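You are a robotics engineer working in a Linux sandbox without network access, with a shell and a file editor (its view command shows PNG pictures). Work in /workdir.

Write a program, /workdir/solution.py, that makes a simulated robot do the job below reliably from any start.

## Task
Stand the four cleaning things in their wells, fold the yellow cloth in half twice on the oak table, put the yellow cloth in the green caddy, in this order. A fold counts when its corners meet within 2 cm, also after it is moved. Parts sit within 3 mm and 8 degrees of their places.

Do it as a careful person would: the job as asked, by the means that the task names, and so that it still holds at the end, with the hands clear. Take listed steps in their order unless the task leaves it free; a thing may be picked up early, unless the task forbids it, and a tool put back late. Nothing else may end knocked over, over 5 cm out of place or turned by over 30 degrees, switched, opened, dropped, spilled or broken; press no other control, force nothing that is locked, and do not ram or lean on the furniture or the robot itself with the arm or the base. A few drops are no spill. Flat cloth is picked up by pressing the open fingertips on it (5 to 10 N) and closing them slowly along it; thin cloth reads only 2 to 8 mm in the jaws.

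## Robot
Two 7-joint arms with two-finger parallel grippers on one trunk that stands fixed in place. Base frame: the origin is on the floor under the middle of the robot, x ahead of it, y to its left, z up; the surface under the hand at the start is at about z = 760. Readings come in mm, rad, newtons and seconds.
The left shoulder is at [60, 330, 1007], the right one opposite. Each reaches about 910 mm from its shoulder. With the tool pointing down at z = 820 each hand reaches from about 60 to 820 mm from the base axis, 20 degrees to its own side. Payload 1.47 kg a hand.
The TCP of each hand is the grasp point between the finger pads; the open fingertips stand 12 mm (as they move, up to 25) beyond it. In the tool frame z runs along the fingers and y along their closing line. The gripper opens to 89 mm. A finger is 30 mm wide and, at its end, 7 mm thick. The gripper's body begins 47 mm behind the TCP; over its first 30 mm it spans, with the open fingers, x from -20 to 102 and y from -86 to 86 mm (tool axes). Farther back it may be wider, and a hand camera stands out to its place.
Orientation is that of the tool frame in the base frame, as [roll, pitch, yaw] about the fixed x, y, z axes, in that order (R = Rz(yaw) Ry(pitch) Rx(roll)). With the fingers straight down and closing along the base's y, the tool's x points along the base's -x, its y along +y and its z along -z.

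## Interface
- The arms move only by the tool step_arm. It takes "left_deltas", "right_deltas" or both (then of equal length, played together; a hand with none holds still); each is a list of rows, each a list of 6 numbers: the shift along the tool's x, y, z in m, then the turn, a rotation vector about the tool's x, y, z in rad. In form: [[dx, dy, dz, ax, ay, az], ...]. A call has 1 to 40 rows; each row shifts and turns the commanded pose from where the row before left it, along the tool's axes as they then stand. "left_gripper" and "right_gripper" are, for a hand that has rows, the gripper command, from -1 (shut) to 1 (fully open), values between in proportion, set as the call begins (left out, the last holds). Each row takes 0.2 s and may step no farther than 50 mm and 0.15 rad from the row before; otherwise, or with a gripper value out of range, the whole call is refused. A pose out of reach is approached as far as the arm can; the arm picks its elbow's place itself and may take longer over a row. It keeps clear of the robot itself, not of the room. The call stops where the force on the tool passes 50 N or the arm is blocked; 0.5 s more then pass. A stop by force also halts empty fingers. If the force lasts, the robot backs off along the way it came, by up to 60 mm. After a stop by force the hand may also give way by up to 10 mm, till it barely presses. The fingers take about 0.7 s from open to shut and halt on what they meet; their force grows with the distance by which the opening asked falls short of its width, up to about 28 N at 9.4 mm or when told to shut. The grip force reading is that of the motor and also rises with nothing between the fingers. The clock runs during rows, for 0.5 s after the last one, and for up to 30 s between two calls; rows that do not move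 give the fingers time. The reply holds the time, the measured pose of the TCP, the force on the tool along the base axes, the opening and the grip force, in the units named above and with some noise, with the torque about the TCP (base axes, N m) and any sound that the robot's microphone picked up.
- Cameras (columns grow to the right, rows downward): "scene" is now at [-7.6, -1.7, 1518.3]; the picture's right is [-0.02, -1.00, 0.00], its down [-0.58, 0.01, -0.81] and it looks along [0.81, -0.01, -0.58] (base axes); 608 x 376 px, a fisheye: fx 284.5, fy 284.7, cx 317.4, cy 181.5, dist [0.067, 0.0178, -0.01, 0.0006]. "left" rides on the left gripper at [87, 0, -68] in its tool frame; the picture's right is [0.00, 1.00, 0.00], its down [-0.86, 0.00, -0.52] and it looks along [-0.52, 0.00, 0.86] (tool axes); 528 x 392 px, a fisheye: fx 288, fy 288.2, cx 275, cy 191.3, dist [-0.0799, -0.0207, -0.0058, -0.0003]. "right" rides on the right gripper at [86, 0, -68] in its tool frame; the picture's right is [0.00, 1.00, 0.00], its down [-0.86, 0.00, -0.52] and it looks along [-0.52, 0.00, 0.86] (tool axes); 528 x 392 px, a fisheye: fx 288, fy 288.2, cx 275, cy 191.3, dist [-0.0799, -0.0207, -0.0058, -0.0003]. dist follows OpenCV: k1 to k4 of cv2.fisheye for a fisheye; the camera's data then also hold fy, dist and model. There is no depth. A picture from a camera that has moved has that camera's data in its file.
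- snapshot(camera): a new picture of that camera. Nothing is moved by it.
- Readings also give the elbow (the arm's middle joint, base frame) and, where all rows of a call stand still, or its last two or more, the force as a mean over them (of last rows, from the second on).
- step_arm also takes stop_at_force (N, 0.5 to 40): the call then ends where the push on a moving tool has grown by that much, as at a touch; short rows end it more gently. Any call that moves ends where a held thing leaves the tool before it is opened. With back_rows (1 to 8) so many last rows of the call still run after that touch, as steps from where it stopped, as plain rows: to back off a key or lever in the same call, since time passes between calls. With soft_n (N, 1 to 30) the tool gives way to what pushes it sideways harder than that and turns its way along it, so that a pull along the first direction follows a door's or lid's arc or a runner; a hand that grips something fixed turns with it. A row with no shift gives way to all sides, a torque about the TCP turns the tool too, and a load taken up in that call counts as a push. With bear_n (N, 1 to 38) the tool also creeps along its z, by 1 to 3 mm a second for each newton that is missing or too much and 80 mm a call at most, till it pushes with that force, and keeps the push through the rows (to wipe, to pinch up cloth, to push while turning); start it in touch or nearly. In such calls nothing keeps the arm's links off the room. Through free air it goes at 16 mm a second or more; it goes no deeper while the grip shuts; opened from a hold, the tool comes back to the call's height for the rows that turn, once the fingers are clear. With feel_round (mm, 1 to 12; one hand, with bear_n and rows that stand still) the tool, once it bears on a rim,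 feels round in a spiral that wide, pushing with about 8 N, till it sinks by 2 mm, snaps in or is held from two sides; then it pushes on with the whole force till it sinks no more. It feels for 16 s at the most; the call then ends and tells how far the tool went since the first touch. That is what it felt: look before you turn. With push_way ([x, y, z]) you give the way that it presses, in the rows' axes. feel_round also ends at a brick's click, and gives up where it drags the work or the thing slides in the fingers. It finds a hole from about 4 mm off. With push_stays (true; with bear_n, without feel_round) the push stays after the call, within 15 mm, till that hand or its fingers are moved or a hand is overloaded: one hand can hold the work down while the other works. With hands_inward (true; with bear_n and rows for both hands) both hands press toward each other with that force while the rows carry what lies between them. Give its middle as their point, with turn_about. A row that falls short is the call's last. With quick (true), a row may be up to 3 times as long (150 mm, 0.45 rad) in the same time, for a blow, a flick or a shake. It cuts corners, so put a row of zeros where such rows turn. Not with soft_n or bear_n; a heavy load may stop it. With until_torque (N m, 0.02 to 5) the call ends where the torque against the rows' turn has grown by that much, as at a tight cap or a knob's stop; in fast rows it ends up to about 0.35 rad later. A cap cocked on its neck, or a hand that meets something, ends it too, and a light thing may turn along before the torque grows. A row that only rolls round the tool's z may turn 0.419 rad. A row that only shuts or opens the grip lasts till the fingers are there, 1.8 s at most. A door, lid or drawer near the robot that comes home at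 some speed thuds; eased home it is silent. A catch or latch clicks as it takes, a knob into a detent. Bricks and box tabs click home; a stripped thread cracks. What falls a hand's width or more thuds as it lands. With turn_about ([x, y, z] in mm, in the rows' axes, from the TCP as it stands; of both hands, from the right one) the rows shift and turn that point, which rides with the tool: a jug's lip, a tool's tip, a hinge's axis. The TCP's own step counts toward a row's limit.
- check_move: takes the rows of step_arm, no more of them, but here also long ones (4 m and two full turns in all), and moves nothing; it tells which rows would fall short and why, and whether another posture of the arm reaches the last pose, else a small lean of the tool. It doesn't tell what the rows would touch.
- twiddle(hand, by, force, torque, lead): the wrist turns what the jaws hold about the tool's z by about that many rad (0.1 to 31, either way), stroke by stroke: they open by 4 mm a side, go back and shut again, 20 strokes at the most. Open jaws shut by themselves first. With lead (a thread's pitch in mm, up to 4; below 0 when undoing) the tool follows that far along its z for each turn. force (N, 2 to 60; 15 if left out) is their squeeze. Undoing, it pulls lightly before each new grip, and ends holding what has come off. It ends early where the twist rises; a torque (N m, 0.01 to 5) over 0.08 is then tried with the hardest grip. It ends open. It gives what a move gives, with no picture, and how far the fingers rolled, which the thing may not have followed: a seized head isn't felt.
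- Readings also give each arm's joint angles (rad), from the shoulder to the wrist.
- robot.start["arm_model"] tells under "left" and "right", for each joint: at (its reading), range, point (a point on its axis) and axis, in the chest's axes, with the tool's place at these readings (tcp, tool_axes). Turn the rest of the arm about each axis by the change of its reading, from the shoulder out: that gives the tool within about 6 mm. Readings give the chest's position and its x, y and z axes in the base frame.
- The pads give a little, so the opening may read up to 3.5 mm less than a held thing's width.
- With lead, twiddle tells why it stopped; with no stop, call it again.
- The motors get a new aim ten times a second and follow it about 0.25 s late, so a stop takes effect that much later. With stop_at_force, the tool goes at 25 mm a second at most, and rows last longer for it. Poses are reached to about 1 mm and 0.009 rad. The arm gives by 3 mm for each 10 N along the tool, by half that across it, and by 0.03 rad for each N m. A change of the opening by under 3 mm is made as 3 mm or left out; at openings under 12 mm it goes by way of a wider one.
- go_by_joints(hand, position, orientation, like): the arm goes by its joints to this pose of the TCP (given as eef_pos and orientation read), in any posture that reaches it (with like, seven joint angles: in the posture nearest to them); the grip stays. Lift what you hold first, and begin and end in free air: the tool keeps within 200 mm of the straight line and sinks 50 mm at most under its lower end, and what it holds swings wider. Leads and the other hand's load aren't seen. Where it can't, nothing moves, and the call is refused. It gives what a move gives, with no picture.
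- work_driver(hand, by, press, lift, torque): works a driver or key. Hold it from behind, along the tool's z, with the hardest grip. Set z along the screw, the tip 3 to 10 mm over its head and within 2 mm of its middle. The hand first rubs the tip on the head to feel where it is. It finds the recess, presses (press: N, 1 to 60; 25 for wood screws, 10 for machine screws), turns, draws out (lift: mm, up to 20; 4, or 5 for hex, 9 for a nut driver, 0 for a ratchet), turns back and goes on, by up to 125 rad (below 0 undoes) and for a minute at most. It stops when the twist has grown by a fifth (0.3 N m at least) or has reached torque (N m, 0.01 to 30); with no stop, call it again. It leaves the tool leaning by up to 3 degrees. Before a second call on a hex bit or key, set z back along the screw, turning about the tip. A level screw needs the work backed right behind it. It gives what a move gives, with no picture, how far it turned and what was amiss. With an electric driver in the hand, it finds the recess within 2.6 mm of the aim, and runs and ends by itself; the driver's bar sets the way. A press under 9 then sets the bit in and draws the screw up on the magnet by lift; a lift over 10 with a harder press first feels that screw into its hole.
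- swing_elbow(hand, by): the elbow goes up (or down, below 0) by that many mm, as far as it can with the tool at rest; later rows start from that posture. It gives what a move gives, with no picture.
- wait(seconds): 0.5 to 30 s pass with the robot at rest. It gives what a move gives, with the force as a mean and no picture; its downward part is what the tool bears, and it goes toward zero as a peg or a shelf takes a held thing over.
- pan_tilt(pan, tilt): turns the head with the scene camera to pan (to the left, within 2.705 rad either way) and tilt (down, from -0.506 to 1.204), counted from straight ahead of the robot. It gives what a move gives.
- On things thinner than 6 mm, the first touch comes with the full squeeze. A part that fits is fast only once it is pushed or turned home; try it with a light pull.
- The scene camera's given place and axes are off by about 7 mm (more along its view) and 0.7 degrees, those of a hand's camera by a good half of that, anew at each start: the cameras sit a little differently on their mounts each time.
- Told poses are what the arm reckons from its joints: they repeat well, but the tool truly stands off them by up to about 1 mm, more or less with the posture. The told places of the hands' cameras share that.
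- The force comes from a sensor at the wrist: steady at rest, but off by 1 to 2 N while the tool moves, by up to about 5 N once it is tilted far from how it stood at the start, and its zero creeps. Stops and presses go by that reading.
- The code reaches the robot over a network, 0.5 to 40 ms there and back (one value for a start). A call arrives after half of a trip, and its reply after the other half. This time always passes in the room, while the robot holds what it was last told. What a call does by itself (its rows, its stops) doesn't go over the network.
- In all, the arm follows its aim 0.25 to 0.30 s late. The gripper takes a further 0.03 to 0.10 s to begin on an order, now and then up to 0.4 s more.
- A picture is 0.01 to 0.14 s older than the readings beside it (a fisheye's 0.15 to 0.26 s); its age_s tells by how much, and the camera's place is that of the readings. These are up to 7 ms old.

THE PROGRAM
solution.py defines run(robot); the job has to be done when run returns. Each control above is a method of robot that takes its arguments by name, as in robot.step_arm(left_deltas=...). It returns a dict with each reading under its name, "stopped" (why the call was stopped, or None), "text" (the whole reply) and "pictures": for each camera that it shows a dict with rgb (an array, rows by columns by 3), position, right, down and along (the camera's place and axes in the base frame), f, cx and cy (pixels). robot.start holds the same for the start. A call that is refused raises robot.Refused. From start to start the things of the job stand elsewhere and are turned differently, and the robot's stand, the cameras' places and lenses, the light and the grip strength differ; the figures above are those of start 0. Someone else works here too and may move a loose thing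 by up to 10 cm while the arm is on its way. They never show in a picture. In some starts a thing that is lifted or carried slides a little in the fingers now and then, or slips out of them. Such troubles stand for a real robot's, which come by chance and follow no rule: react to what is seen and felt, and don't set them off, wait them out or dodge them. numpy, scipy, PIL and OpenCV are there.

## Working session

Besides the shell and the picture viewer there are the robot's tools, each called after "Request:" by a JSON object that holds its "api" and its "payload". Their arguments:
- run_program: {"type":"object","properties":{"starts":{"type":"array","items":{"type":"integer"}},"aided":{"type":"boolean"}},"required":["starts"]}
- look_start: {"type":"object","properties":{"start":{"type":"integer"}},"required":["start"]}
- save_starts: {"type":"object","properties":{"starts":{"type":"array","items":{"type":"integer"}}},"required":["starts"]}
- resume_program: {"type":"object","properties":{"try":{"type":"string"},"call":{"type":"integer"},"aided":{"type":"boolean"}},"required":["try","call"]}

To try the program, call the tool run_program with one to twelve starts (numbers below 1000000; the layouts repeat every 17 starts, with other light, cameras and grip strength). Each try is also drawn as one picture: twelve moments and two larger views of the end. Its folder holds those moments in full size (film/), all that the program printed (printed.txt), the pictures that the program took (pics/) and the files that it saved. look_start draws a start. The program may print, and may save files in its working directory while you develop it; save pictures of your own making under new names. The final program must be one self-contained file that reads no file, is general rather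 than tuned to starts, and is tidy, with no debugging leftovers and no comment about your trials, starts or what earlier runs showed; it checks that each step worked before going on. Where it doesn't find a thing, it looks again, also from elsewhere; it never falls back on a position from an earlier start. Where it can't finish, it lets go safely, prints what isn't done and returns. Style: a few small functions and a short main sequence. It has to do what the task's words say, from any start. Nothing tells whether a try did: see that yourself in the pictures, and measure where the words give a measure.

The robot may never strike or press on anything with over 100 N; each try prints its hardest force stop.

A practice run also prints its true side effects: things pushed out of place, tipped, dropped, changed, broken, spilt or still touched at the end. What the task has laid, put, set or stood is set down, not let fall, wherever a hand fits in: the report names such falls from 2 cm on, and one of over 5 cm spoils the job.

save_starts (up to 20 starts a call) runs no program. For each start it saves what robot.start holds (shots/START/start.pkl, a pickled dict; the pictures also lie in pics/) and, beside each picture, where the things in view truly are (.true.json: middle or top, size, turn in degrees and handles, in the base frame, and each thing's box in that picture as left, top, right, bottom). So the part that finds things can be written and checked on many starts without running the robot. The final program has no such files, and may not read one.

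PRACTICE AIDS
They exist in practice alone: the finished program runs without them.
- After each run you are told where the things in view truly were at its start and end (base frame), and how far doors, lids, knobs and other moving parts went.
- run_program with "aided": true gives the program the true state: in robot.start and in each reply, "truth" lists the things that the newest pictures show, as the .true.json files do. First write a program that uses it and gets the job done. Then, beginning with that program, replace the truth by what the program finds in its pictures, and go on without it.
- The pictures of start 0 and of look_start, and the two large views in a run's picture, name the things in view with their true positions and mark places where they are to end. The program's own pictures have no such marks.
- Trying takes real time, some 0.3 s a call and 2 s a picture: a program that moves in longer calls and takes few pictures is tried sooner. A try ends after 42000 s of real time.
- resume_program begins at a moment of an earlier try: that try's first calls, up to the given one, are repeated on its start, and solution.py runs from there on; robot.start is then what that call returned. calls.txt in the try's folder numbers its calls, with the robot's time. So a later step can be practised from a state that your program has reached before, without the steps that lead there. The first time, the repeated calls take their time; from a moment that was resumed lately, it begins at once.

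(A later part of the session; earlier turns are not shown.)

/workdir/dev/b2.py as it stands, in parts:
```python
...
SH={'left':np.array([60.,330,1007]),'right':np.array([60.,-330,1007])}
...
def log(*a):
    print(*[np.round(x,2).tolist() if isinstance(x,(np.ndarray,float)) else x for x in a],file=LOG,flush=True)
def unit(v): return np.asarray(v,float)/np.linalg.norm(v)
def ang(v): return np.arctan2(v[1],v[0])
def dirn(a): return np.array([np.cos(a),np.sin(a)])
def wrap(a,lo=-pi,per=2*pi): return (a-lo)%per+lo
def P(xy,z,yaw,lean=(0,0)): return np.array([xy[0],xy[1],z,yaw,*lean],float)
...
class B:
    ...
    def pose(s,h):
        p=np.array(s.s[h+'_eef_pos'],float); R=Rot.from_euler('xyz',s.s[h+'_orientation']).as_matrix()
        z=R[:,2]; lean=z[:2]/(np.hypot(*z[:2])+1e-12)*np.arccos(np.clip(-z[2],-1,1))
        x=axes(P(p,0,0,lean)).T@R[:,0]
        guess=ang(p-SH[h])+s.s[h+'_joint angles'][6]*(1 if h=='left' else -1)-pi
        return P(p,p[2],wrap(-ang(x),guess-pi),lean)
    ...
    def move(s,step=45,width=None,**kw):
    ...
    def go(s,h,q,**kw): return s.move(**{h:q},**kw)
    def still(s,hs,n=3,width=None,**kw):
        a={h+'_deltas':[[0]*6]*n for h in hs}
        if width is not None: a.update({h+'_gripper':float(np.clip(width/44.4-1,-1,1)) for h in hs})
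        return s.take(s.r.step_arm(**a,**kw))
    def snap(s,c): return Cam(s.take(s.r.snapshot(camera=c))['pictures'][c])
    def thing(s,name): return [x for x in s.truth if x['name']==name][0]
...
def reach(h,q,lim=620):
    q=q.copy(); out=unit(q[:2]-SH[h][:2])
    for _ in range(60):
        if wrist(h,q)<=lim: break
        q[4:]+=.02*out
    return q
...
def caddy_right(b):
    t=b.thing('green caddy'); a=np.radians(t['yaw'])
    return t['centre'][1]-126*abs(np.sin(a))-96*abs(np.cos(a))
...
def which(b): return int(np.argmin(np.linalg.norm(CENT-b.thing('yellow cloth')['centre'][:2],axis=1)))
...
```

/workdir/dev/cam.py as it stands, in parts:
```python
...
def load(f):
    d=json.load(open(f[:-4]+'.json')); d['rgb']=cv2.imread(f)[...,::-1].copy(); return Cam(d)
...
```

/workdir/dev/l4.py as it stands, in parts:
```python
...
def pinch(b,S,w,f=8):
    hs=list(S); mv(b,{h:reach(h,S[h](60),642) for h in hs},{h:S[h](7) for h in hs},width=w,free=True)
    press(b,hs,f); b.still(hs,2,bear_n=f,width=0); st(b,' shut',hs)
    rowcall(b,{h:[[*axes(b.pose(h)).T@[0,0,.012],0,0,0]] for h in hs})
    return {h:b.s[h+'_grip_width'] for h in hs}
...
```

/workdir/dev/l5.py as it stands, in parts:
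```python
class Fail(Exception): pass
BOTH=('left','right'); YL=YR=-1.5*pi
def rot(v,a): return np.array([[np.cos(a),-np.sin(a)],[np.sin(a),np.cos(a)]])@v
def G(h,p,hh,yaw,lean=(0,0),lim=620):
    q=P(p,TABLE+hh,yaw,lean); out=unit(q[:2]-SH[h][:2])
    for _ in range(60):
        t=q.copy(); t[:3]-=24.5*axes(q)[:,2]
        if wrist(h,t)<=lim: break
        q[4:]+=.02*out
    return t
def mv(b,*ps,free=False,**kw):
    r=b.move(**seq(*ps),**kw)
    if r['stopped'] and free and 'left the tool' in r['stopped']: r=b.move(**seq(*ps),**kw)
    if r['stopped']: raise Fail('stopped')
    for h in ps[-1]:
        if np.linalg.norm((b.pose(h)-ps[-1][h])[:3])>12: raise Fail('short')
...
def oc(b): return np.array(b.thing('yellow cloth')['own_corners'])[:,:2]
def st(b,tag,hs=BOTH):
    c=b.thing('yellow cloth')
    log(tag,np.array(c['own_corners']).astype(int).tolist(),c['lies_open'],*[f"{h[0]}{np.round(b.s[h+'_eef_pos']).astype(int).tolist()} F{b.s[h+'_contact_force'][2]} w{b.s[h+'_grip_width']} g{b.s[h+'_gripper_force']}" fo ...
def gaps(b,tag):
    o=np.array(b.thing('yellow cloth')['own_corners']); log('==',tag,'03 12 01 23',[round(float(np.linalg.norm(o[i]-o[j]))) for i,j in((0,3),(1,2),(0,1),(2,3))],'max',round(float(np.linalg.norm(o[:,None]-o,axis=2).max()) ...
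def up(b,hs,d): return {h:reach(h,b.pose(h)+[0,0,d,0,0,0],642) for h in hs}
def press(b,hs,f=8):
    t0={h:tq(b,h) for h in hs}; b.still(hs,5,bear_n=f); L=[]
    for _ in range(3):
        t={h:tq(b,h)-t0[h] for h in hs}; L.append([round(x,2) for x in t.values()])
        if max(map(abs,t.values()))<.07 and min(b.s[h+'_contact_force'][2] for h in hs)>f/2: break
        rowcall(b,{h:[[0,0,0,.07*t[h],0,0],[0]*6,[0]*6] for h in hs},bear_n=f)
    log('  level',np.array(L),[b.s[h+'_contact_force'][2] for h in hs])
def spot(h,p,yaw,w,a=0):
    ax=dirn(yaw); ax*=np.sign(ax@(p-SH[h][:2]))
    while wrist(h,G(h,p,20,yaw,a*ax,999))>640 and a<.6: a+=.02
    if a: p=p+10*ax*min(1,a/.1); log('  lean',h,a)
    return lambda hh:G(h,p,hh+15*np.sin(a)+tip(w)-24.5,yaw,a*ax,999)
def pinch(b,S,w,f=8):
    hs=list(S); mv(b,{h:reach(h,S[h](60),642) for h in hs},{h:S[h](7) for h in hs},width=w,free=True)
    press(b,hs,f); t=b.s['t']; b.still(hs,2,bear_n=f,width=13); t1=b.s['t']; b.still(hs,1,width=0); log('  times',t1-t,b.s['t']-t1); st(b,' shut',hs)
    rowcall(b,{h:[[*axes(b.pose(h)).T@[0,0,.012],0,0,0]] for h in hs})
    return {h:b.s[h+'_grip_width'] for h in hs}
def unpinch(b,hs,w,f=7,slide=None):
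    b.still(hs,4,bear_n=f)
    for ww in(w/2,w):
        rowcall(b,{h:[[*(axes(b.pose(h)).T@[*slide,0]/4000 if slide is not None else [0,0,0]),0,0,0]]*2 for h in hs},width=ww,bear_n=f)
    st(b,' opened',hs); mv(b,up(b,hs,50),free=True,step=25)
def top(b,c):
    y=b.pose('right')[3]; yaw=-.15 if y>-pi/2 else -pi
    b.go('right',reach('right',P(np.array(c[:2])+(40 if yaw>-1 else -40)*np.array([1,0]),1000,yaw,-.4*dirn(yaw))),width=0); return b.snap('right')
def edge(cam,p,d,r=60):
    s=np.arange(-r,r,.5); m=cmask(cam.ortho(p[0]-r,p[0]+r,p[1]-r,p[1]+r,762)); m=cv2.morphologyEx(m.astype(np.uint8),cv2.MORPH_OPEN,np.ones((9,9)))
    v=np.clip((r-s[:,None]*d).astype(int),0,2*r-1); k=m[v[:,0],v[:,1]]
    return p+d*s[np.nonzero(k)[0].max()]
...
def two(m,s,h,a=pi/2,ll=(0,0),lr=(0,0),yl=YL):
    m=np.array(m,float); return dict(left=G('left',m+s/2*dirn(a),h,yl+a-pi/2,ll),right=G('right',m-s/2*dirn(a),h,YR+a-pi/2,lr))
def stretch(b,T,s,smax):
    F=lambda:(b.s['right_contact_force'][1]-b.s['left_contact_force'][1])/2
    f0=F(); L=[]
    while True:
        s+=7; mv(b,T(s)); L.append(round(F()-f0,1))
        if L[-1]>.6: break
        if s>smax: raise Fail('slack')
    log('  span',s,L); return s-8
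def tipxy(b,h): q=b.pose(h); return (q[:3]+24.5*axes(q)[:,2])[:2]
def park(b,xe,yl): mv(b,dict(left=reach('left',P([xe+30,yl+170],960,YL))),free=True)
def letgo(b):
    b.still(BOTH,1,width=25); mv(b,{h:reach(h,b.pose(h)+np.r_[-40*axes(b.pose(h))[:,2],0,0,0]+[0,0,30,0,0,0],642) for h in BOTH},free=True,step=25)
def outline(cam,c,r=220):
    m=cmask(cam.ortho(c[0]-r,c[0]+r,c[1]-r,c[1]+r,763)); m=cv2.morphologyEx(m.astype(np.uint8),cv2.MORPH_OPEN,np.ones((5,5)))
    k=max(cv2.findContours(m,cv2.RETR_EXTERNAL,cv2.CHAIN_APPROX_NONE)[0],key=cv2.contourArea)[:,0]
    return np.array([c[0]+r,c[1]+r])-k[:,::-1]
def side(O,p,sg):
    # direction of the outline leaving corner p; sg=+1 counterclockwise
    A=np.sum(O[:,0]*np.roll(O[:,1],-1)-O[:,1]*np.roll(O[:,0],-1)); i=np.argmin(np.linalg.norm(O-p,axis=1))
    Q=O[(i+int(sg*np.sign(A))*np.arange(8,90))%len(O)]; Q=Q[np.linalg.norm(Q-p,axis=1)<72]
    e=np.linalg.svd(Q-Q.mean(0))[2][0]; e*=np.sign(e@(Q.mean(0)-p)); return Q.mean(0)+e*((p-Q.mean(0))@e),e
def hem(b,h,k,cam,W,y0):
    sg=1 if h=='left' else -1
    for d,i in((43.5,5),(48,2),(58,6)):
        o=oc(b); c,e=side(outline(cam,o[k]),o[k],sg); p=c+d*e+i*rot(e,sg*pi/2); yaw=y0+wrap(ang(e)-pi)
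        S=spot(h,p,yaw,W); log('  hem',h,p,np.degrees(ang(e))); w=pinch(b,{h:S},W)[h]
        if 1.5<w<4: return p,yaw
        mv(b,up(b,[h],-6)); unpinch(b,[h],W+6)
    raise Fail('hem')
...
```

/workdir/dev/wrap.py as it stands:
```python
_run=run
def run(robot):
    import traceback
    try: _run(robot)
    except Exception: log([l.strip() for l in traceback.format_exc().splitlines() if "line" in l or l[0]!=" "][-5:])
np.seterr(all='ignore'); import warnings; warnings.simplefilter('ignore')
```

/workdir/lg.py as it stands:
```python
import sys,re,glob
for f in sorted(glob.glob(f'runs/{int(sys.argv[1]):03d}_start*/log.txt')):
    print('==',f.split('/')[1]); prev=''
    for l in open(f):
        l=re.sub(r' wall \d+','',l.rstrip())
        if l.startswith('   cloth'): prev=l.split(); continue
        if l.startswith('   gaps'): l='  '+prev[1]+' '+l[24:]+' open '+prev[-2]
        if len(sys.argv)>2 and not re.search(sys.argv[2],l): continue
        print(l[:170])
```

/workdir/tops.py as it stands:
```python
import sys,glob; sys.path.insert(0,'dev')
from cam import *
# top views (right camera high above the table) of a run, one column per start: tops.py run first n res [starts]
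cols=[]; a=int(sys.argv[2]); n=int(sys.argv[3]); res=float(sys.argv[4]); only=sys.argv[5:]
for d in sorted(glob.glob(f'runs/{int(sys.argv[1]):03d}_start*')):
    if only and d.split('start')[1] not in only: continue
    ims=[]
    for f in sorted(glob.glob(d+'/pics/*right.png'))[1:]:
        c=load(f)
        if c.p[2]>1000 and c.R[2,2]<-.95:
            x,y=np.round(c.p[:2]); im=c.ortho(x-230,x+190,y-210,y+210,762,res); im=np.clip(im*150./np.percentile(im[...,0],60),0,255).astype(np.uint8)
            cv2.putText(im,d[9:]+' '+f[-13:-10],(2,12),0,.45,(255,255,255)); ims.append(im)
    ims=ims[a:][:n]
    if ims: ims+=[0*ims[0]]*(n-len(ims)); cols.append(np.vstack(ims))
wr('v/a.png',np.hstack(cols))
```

```bash
cd /workdir
python tops.py 17 0 3 1.6 1 4 6 10 13 15; cp v/a.png v/b.png; python lg.py 17 'hem|shut|laid|opened|spread|times|span' | awk '/^== /{n=0} n++<11' | cut -c1-200 | head -80
```

```text
== 017_start0
  hem right [509.5, -226.25] 104.86
  times 1.7 1.5
 shut [[549, -67, 761], [488, -120, 761], [512, -251, 761], [646, -114, 762]] 0.27 r[512, -227, 787] F8.6 w3.6 g28.3 t 24.6
  hem left [647.78, -205.42] 154.72
['File "solution.py", line 241, in spread', 'File "solution.py", line 223, in hem', 'File "solution.py", line 175, in pinch', 'File "solution.py", line 149, in mv', '<run
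== 017_start1
  hem right [567.37, -230.94] 113.27
  times 2.0 5.5
 shut [[559, -59, 773], [530, -136, 761], [577, -253, 761], [652, -44, 761]] 0.29 r[570, -230, 787] F7.8 w3.2 g3.5 t 27.0
  hem left [619.27, -71.68] -175.62
  times 1.7 5.5
 shut [[581, -79, 765], [528, -141, 761], [613, -279, 781], [639, -62, 761]] 0.3 l[621, -73, 786] F8.1 w2.9 g4.1 t 45.8
  span 298 [0.1, -0.2, 0.1, -0.1, -0.2, 0.1, -0.1, 0.3, 3.0]
 laid [[460, -41, 761], [464, -328, 762], [665, -341, 763], [667, -43, 765]] 0.71 l[637, -40, 791] F0.7 w3.2 g3.8 r[636, -337, 792] F2.0 w2.3 g27.8 t 63.3
 opened [[505, -33, 761], [500, -324, 762], [723, -341, 761], [734, -47, 761]] 0.76 l[686, -37, 783] F3.4 w56.0 g0.0 r[701, -337, 785] F3.7 w56.0 g1.2 t 67.0
 spread [[505, -33, 761], [500, -324, 762], [722, -340, 761], [734, -49, 761]] 0.77 l[686, -39, 831] F0.0 w56.0 g0.1 r[701, -337, 834] F0.2 w55.6 g0.1 t 68.1
== 017_start10
  hem right [544.64, -225.75] 101.03
  times 1.7 5.5
 shut [[568, -111, 761], [512, -160, 761], [540, -257, 761], [628, -45, 762]] 0.31 r[548, -226, 790] F11.2 w3.6 g9.7 t 26.8
  hem left [594.37, -66.75] -170.23
  times 1.7 1.3
 shut [[569, -112, 761], [510, -158, 761], [590, -277, 777], [616, -64, 767]] 0.28 l[596, -67, 787] F7.2 w2.4 g28.3 t 41.0
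  span 284 [0.1, 0.3, 0.0, 0.0, 0.1, 0.1, 2.4]
 laid [[464, -30, 761], [463, -318, 762], [664, -331, 762], [664, -39, 763]] 0.7 l[635, -47, 792] F1.4 w2.4 g28.3 r[635, -327, 792] F0.9 w2.4 g5.8 t 57.0
 opened [[526, -33, 761], [531, -322, 762], [740, -330, 762], [736, -39, 763]] 0.72 l[680, -46, 786] F2.6 w56.4 g0.3 r[684, -328, 786] F2.0 w55.7 g0.1 t 60.7
 spread [[526, -33, 761], [531, -322, 762], [739, -328, 764], [736, -39, 766]] 0.72 l[680, -47, 834] F-0.3 w56.4 g0.0 r[684, -328, 835] F-0.2 w55.7 g0.0 t 61.6
== 017_start12
  hem right [540.45, -347.04] 108.02
  times 1.7 5.5
 shut [[526, -195, 768], [493, -260, 761], [545, -374, 761], [643, -211, 761]] 0.28 r[543, -347, 788] F7.0 w3.6 g5.4 t 27.8
  hem left [638.24, -295.19] 172.55
['File "solution.py", line 241, in spread', 'File "solution.py", line 223, in hem', 'File "solution.py", line 175, in pinch', 'File "solution.py", line 149, in mv', '<run
== 017_start13
  hem right [511.15, -351.65] 110.12
  times 2.0 5.6
 shut [[512, -207, 761], [473, -268, 761], [509, -372, 761], [601, -196, 761]] 0.28 r[513, -350, 787] F8.3 w4.0 g3.5 t 28.6
  hem left [561.41, -210.61] 174.16
  times 2.0 5.6
 shut [[515, -216, 762], [474, -273, 761], [562, -431, 783], [582, -209, 761]] 0.33 l[562, -221, 788] F8.0 w3.6 g6.2 t 49.6
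  span 277 [0.1, -0.2, 0.0, 0.1, 0.1, 1.1]
 laid [[414, -145, 761], [427, -433, 762], [614, -433, 762], [610, -143, 777]] 0.67 l[583, -158, 791] F2.2 w3.3 g4.6 r[585, -433, 792] F1.4 w2.3 g28.3 t 66.3
 opened [[443, -169, 761], [498, -452, 762], [687, -430, 762], [667, -142, 763]] 0.71 l[627, -158, 786] F3.5 w56.4 g0.4 r[634, -433, 785] F1.9 w56.1 g0.1 t 70.0
 spread [[443, -169, 761], [498, -452, 762], [688, -428, 761], [666, -141, 764]] 0.7 l[627, -159, 836] F0.0 w56.4 g0.1 r[635, -433, 835] F-0.1 w55.4 g0.0 t 71.8
== 017_start15
  hem right [573.54, -278.33] 114.47
  times 2.0 5.5
 shut [[524, -113, 761], [504, -201, 761], [580, -300, 761], [625, -89, 761]] 0.31 r[576, -279, 787] F9.3 w7.6 g8.5 t 28.4
  hem left [595.61, -121.49] -178.42
  times 1.3 1.4
 shut [[541, -120, 761], [503, -202, 761], [586, -324, 792], [618, -122, 761]] 0.25 l[596, -124, 786] F8.1 w2.5 g23.7 t 43.5
  span 277 [0.1, 0.2, 0.2, 0.2, 0.3, 0.8]
 laid [[465, -82, 761], [446, -372, 762], [649, -403, 764], [660, -122, 772]] 0.71 l[632, -123, 791] F0.1 w2.5 g24.2 r[635, -398, 792] F0.4 w2.5 g23.9 t 59.5
 opened [[479, -119, 761], [516, -405, 762], [725, -401, 762], [693, -113, 762]] 0.74 l[674, -123, 786] F4.6 w56.5 g1.1 r[684, -398, 785] F2.1 w55.4 g0.1 t 63.0
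 spread [[479, -118, 761], [516, -405, 762], [722, -400, 765], [693, -113, 763]] 0.73 l[675, -124, 833] F-0.2 w56.2 g0.0 r[685, -398, 835] F-0.5 w55.4 g0.0 t 64.1
== 017_start2
  hem right [516.61, -354.75] 96.17
  times 1.8 5.5
 shut [[543, -182, 761], [493, -259, 761], [507, -372, 761], [640, -236, 761]] 0.28 r[518, -357, 787] F8.1 w3.1 g10.1 t 29.0
  hem left [623.99, -314.74] 167.88
['File "solution.py", line 241, in spread', 'File "solution.py", line 223, in hem', 'File "solution.py", line 175, in pinch', 'File "solution.py", line 149, in mv', '<run
== 017_start4
  hem right [398.93, -277.38] 83.17
  times 2.0 1.2
 shut [[464, -134, 761], [398, -188, 761], [393, -295, 761], [549, -157, 761]] 0.28 r[401, -277, 786] F8.3 w2.5 g28.1 t 21.4
  hem left [521.94, -185.06] -176.76
  times 1.7 1.4
 shut [[462, -178, 761], [395, -226, 761], [513, -399, 778], [551, -198, 761]] 0.39 l[522, -188, 787] F8.4 w2.9 g27.9 t 37.4
  span 270 [0.1, 0.4, -0.1, 0.4, 4.2]
 laid [[378, -28, 762], [370, -317, 762], [555, -333, 776], [566, -68, 762]] 0.64 l[536, -52, 791] F0.7 w2.9 g28.2 r[536, -320, 794] F2.4 w2.5 g27.7 t 51.5
 opened [[462, -24, 762], [452, -315, 762], [656, -331, 768], [653, -66, 769]] 0.66 l[603, -51, 784] F3.8 w56.8 g0.4 r[601, -321, 786] F1.3 w56.4 g0.0 t 54.9
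 spread [[462, -24, 762], [452, -315, 762], [651, -331, 773], [654, -66, 762]] 0.66 l[602, -50, 832] F-0.1 w56.4 g0.0 r[601, -321, 835] F-0.2 w56.4 g0.1 t 55.8
== 017_start5
  hem right [517.34, -178.56] 87.58
  times 1.8 5.5
 shut [[580, -37, 768], [516, -81, 761], [521, -208, 761], [657, -95, 762]] 0.24 r[520, -178, 786] F7.4 w5.3 g4.9 t 20.6
 opened [[587, -28, 766], [519, -69, 761], [518, -228, 761], [665, -96, 762]] 0.27 r[518, -178, 783] F5.6 w56.7 g1.5 t 25.9
  hem right [514.39, -178.79] 87.44
  times 1.9 5.6
```

View /workdir/v/b.png

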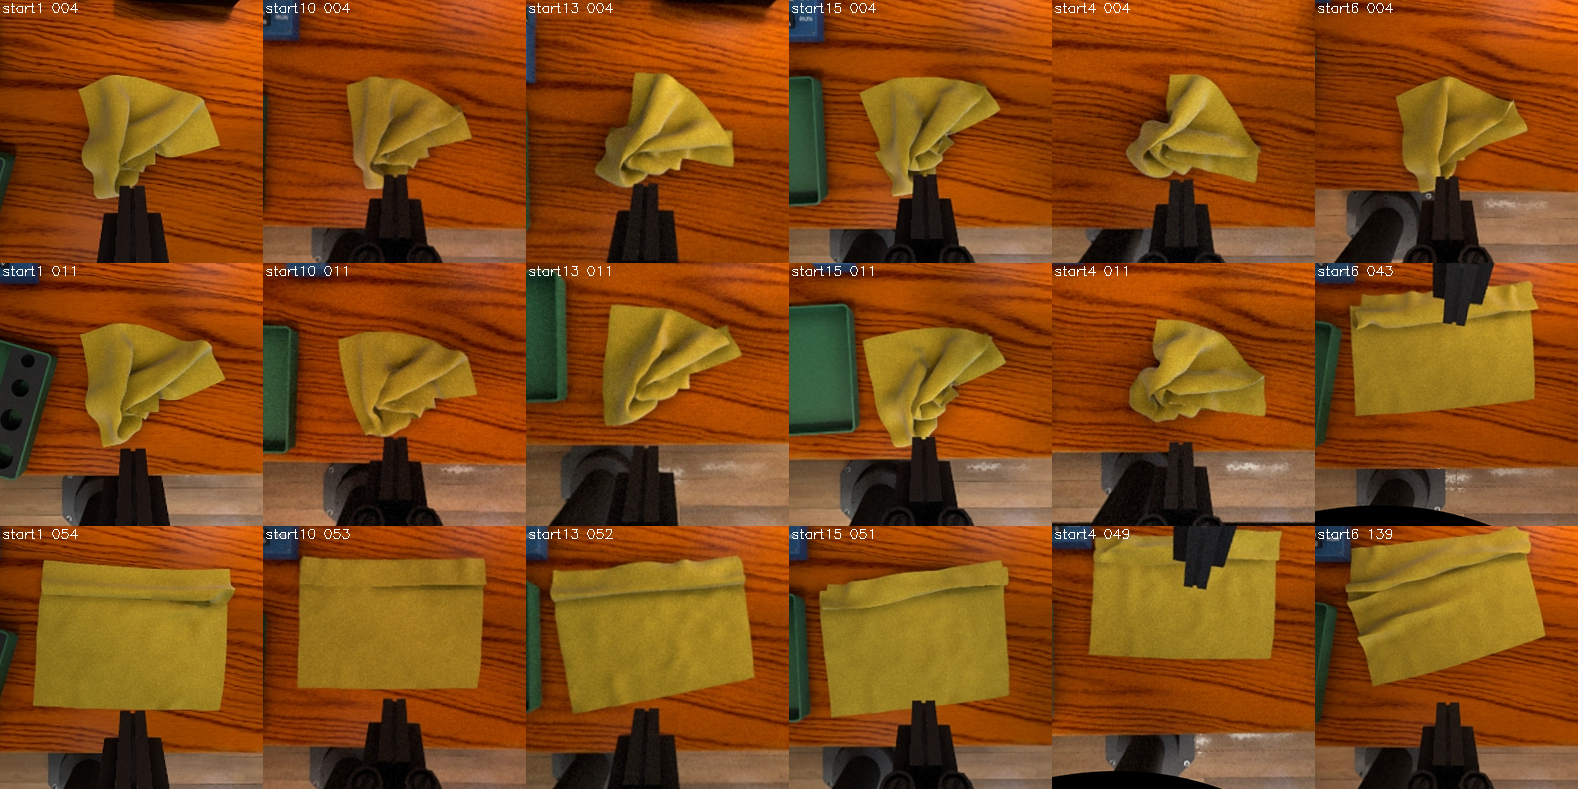

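```bash
cd /workdir
python - <<'E'
import json,glob,numpy as np
for k in range(17):
    T={}
    for f in glob.glob(f'shots/{k}/**/*.true.json',recursive=True):
        d=json.load(open(f)); d=d if isinstance(d,list) else d.get('things',d)
        for t in d: T.setdefault(t['name'],t)
    ref=None
    for n,off in(('fan tester',(0,0)),('fan tester switch',(35,-8)),('mains connector',(25,-123)),('parts dish',(25,540)),('power brick',(-101,325)),('cross screwdriver',(-163,211)),('current dial',(-87,-73)),('oak table',(-180,370))):
        if n in T and ref is None: ref=np.array((T[n].get('centre') or T[n].get('top'))[:2])+off
    c=T['green caddy']; print(k,'tester',ref,'caddy',c['centre'][:2],c['yaw'])
E
```

```text
0 tester [791.  50.] caddy [556.0, 246.0] -87.0
1 tester [791.  50.] caddy [561.0, 137.0] 74.0
2 tester None caddy [591.0, 18.0] -105.0
3 tester [740.   0.] caddy [554.0, 147.0] -94.0
4 tester [690.   0.] caddy [454.0, 161.0] -90.0
5 tester [741.  50.] caddy [532.0, 247.0] -172.0
6 tester [740. -50.] caddy [534.0, 80.0] -98.0
7 tester None caddy [597.0, 51.0] -94.0
8 tester None caddy [640.0, 100.0] -86.0
9 tester [790.   0.] caddy [589.0, 88.0] -104.0
10 tester [790.   0.] caddy [552.0, 147.0] -91.0
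11 tester None caddy [575.0, 162.0] 114.0
12 tester [790. -50.] caddy [568.0, -21.0] -81.0
13 tester [ 740. -100.] caddy [546.0, 8.0] -89.0
14 tester [ 740. -150.] caddy [554.0, 6.0] 180.0
15 tester [790. -50.] caddy [571.0, 46.0] -87.0
16 tester [790.   0.] caddy [585.0, 153.0] -90.0
```

```bash
cd /workdir; python - <<'E'
s=open('dev/l5.py').read()
s=s[:s.index('def hem(')]
s=s.replace("press(b,hs,f); t=b.s['t']; b.still(hs,2,bear_n=f,width=13); t1=b.s['t']; b.still(hs,1,width=0); log('  times',t1-t,b.s['t']-t1); st(b,' shut',hs)",
"press(b,hs,f); b.still(hs,2,bear_n=f,width=0); st(b,' shut',hs)")
s=s.replace("if a: p=p+10*ax*min(1,a/.1); log('  lean',h,a)","if a: p=p+8*ax*min(1,a/.1); log('  lean',h,a)")
s+='''XE=[435,435,435,385,335,385,385,435,485,435,435,435,435,385,385,435,435]
Y0=[50,50,-100,0,0,50,-50,-50,50,0,0,0,-50,-100,-150,-50,0]
def hem(b,h,k,cam,W,y0):
    sg=1 if h=='left' else -1
    for d,i in((29,5),(44,5),(58,6)):
        o=oc(b); c,e=side(outline(cam,o[k]),o[k],sg); p=c+d*e+i*rot(e,sg*pi/2); yaw=y0+wrap(ang(e)-pi)
        S=spot(h,p,yaw,W); log('  hem',h,p,np.degrees(ang(e))); w=pinch(b,{h:S},W)[h]
        if 1.5<w: return tipxy(b,h),yaw
        mv(b,up(b,[h],-6)); unpinch(b,[h],W+6); W=50
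    raise Fail('hem')
def spread(b,W=42):
    k=which(b); xe=XE[k]
    c=np.array(b.thing('yellow cloth')['centre']); yl=min(caddy_right(b)-(110 if k in(1,11) else 30),Y0[k]-50,-60)
    mv(b,dict(right=reach('right',P(c-[20,0,0],1000,-pi,(.4,0))),left=P([400,330],1050,YL)),width=0)
    cam=b.snap('right'); o=oc(b); log('xe',xe,'yl',yl); st(b,'heap')
    if np.linalg.norm(o[3]-[30,0]-SH['left'][:2])>720:
        O=outline(cam,c); d=unit(SH['left'][:2]-c[:2]); p=O[np.argmax(O@d)]; p=p+25*unit(c[:2]-p)
        goal=np.array([xe+30,yl-10]); sh=goal-p; sh*=min(1,(np.linalg.norm(o[3]-[30,0]-SH['left'][:2])-690)/(sh@d)); log('lobe',p,sh)
        mv(b,{'right':G('right',p,80,-pi)},{'right':G('right',p,14,-pi)},free=True); b.still(['right'],6,bear_n=4)
        b.go('right',b.pose('right')+[*sh,0,0,0,0],step=20,bear_n=4); st(b,' dragged',['right']); mv(b,up(b,['right'],50),free=True)
        cam=top(b,c[:2]+sh)
    mv(b,dict(right=P(oc(b)[2]+[0,-120],900,-pi)))
    p,yaw=hem(b,'left',3,cam,W,YL); mv(b,dict(left=G('left',p,25,yaw,.5*dirn(yaw+pi))))
    mv(b,dict(right=P(oc(b)[2]+[-30,-30],900,-pi,(.2,0)))); cam=b.snap('right')
    hem(b,'right',2,cam,W,-pi/2)
    y=yl-147; H=285
    T=lambda x,s,h: dict(left=G('left',[xe+x,y+s/2],h,YL,(0,-.15*(h>20))),right=G('right',[xe+x,y-s/2],h,-pi/2,(0,.15*(h>20))))
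    mv(b,up(b,BOTH,90),T(60,245,H),step=30)
    s=stretch(b,lambda s:T(60,s,H),245,315)+2; st(b,' hang')
    mv(b,*[T(x,s,h) for x,h in((-50,H),(-50,90),(60,35),(250,22))],step=35); mv(b,T(258,s,7),step=12); st(b,' laid')
    unpinch(b,BOTH,W+10,slide=[15,0])
    return xe,y,yl
'''
open('dev/l6.py','w').write(s)
E
cat > dev/e15.py <<'E'
def fold1(b,xe,y,yl,W,slack):
    for tr in range(3):
        park(b,xe,yl); cam=top(b,[xe+150,y]); o=gaps(b,'FLAT'); S={}; E={}
        if abs(np.linalg.norm(o[0]-o[1])-290)>10: raise Fail('not flat')
        for h,i,sg in(('left',0,-1),('right',1,1)):
            e=rot(unit(o[0]-o[1]),-pi/2); n=rot(e,sg*pi/2); p=edge(cam,o[i]+143*e,-n,40)+9*n
            S[h]=spot(h,p,YL+ang(e),W); E[h]=e
        w=pinch(b,S,W); o=oc(b); legs=[(tipxy(b,h)-o[i])@E[h] for h,i in(('left',0),('right',1))]; log('== legs',w,np.array(legs))
        if min(w.values())>1.2 and max(w.values())<4.5 and all(122<l<139 for l in legs): break
        mv(b,up(b,BOTH,-6),free=True); unpinch(b,BOTH,W+14); W=50
    H=170; m=np.array([xe+150,y])
    mv(b,two(m,252,H),step=25); s=stretch(b,lambda s:two(m,s,H),252,300)+slack; gaps(b,'hang1')
    ye=yl-15; L=lambda dy,h:two([xe+155,ye+dy],s,h,pi,(0,-.55),(0,.1))
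    mv(b,two([xe+150,ye-150],s,175,.75*pi,(0,-.3)),L(-165,170),step=30); gaps(b,'turned')
    mv(b,L(-140,125),L(-75,55),L(0,8),step=25); st(b,' laid1'); letgo(b)
    park(b,xe,yl); return top(b,[xe+160,ye-70])
def iron(b,o):
    a,c=(o[0]+o[3])/2,(o[1]+o[2])/2; e=unit(c-a); n=rot(e,pi/2); pl=a+20*e+60*n; pr=c-20*e+60*n
    T=lambda h,k=0:dict(left=G('left',pl,h,YL+pi/2,(0,-.55)),right=G('right',pr+k*e,h,YR+pi/2,(0,.1)))
    mv(b,T(70),T(14),width=0,free=True); b.still(BOTH,5,bear_n=3)
    d=290-np.linalg.norm(c-a)+4; b.move(left=b.pose('left'),right=b.pose('right')+[*(d*e),0,0,0,0],step=8,bear_n=3); mv(b,up(b,BOTH,60),free=True); gaps(b,'ironed')
def fold2(b,cam,xe,yl,W):
    for tr in range(3):
        o=gaps(b,'FOLD1')
        a,c=(o[0]+o[3])/2,(o[1]+o[2])/2; e=unit(c-a); n=rot(e,pi/2); m=(a+c)/2; yaw=YL+ang(e)
        pl=edge(cam,m+146*n,n,40)-9*n; pr=edge(cam,m,-n,40)+12*n
        mv(b,dict(left=reach('left',P(pl+[0,110],900,yaw+pi)),right=P(pr+[0,-110],900,yaw)),free=True,width=W)
        S={'left':spot('left',pl,yaw+pi,W),'right':spot('right',pr,yaw,W)}
        w=pinch(b,S,W); o=oc(b); legs=(o-tipxy(b,'right'))@e; log('== legs2',W,w,legs); b.snap('right'); b.snap('left')
        if max(w.values())<8 and min(w.values())>3 and np.ptp(abs(legs))<14: break
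        mv(b,up(b,BOTH,-6),free=True); unpinch(b,BOTH,W+10); iron(b,oc(b))
        park(b,xe,yl); cam=top(b,[xe+160,yl-85]); W=50 if W<50 else 44
    else: return
    q={h:b.pose(h) for h in BOTH}; D=lambda k,z:{h:reach(h,q[h]+[*(k*e),z,0,0,0],642) for h in BOTH}
    mv(b,D(0,150),step=25); gaps(b,'hang2')
    mv(b,D(100,150),D(75,105),D(10,40),D(-60,-3),step=25); st(b,' laid2'); pl,pr=tipxy(b,'left'),tipxy(b,'right'); letgo(b)
    mv(b,dict(left=reach('left',P([xe+30,yl+250],960,-pi/2))),free=True); cam=top(b,[xe+160,yl-85]); gaps(b,'FOLD2')
    return pl,pr,e
def run(robot):
    b=B(robot); k=which(b); robot.pan_tilt(pan=-.2,tilt=.85); xe,y,yl=spread(b)
    cam=fold1(b,xe,y,yl,44,[0,7][k%2])
    pl,pr,e=fold2(b,cam,xe,yl,44)
    h='right'; yaw=YR+ang(e); p=(pl+pr)/2
    w=pinch(b,{h:spot(h,p,yaw,44)},44,6); gaps(b,'regrip'); b.snap(h)
    mv(b,{h:G(h,p,190,yaw)},step=25); gaps(b,'hang3'); b.snap(h); b.snap('scene')
    mv(b,*[{h:G(h,p+k*e,z,yaw)} for k,z in((160,170),(135,122),(70,55),(0,8))],step=25); gaps(b,'laid3')
    b.still([h],1,width=30); mv(b,up(b,[h],60),free=True); top(b,[xe+160,yl-85]); gaps(b,'MOVED')
E
cat dev/b2.py dev/cam.py dev/l6.py dev/e15.py dev/wrap.py > solution.py; python -c "import ast;ast.parse(open('solution.py').read())"; cat lg.py
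```

```text
import sys,re,glob
for f in sorted(glob.glob(f'runs/{int(sys.argv[1]):03d}_start*/log.txt')):
    print('==',f.split('/')[1]); prev=''
    for l in open(f):
        l=re.sub(r' wall \d+','',l.rstrip())
        if l.startswith('   cloth'): prev=l.split(); continue
        if l.startswith('   gaps'): l='  '+prev[1]+' '+l[24:]+' open '+prev[-2]
        if len(sys.argv)>2 and not re.search(sys.argv[2],l): continue
        print(l[:170])
```

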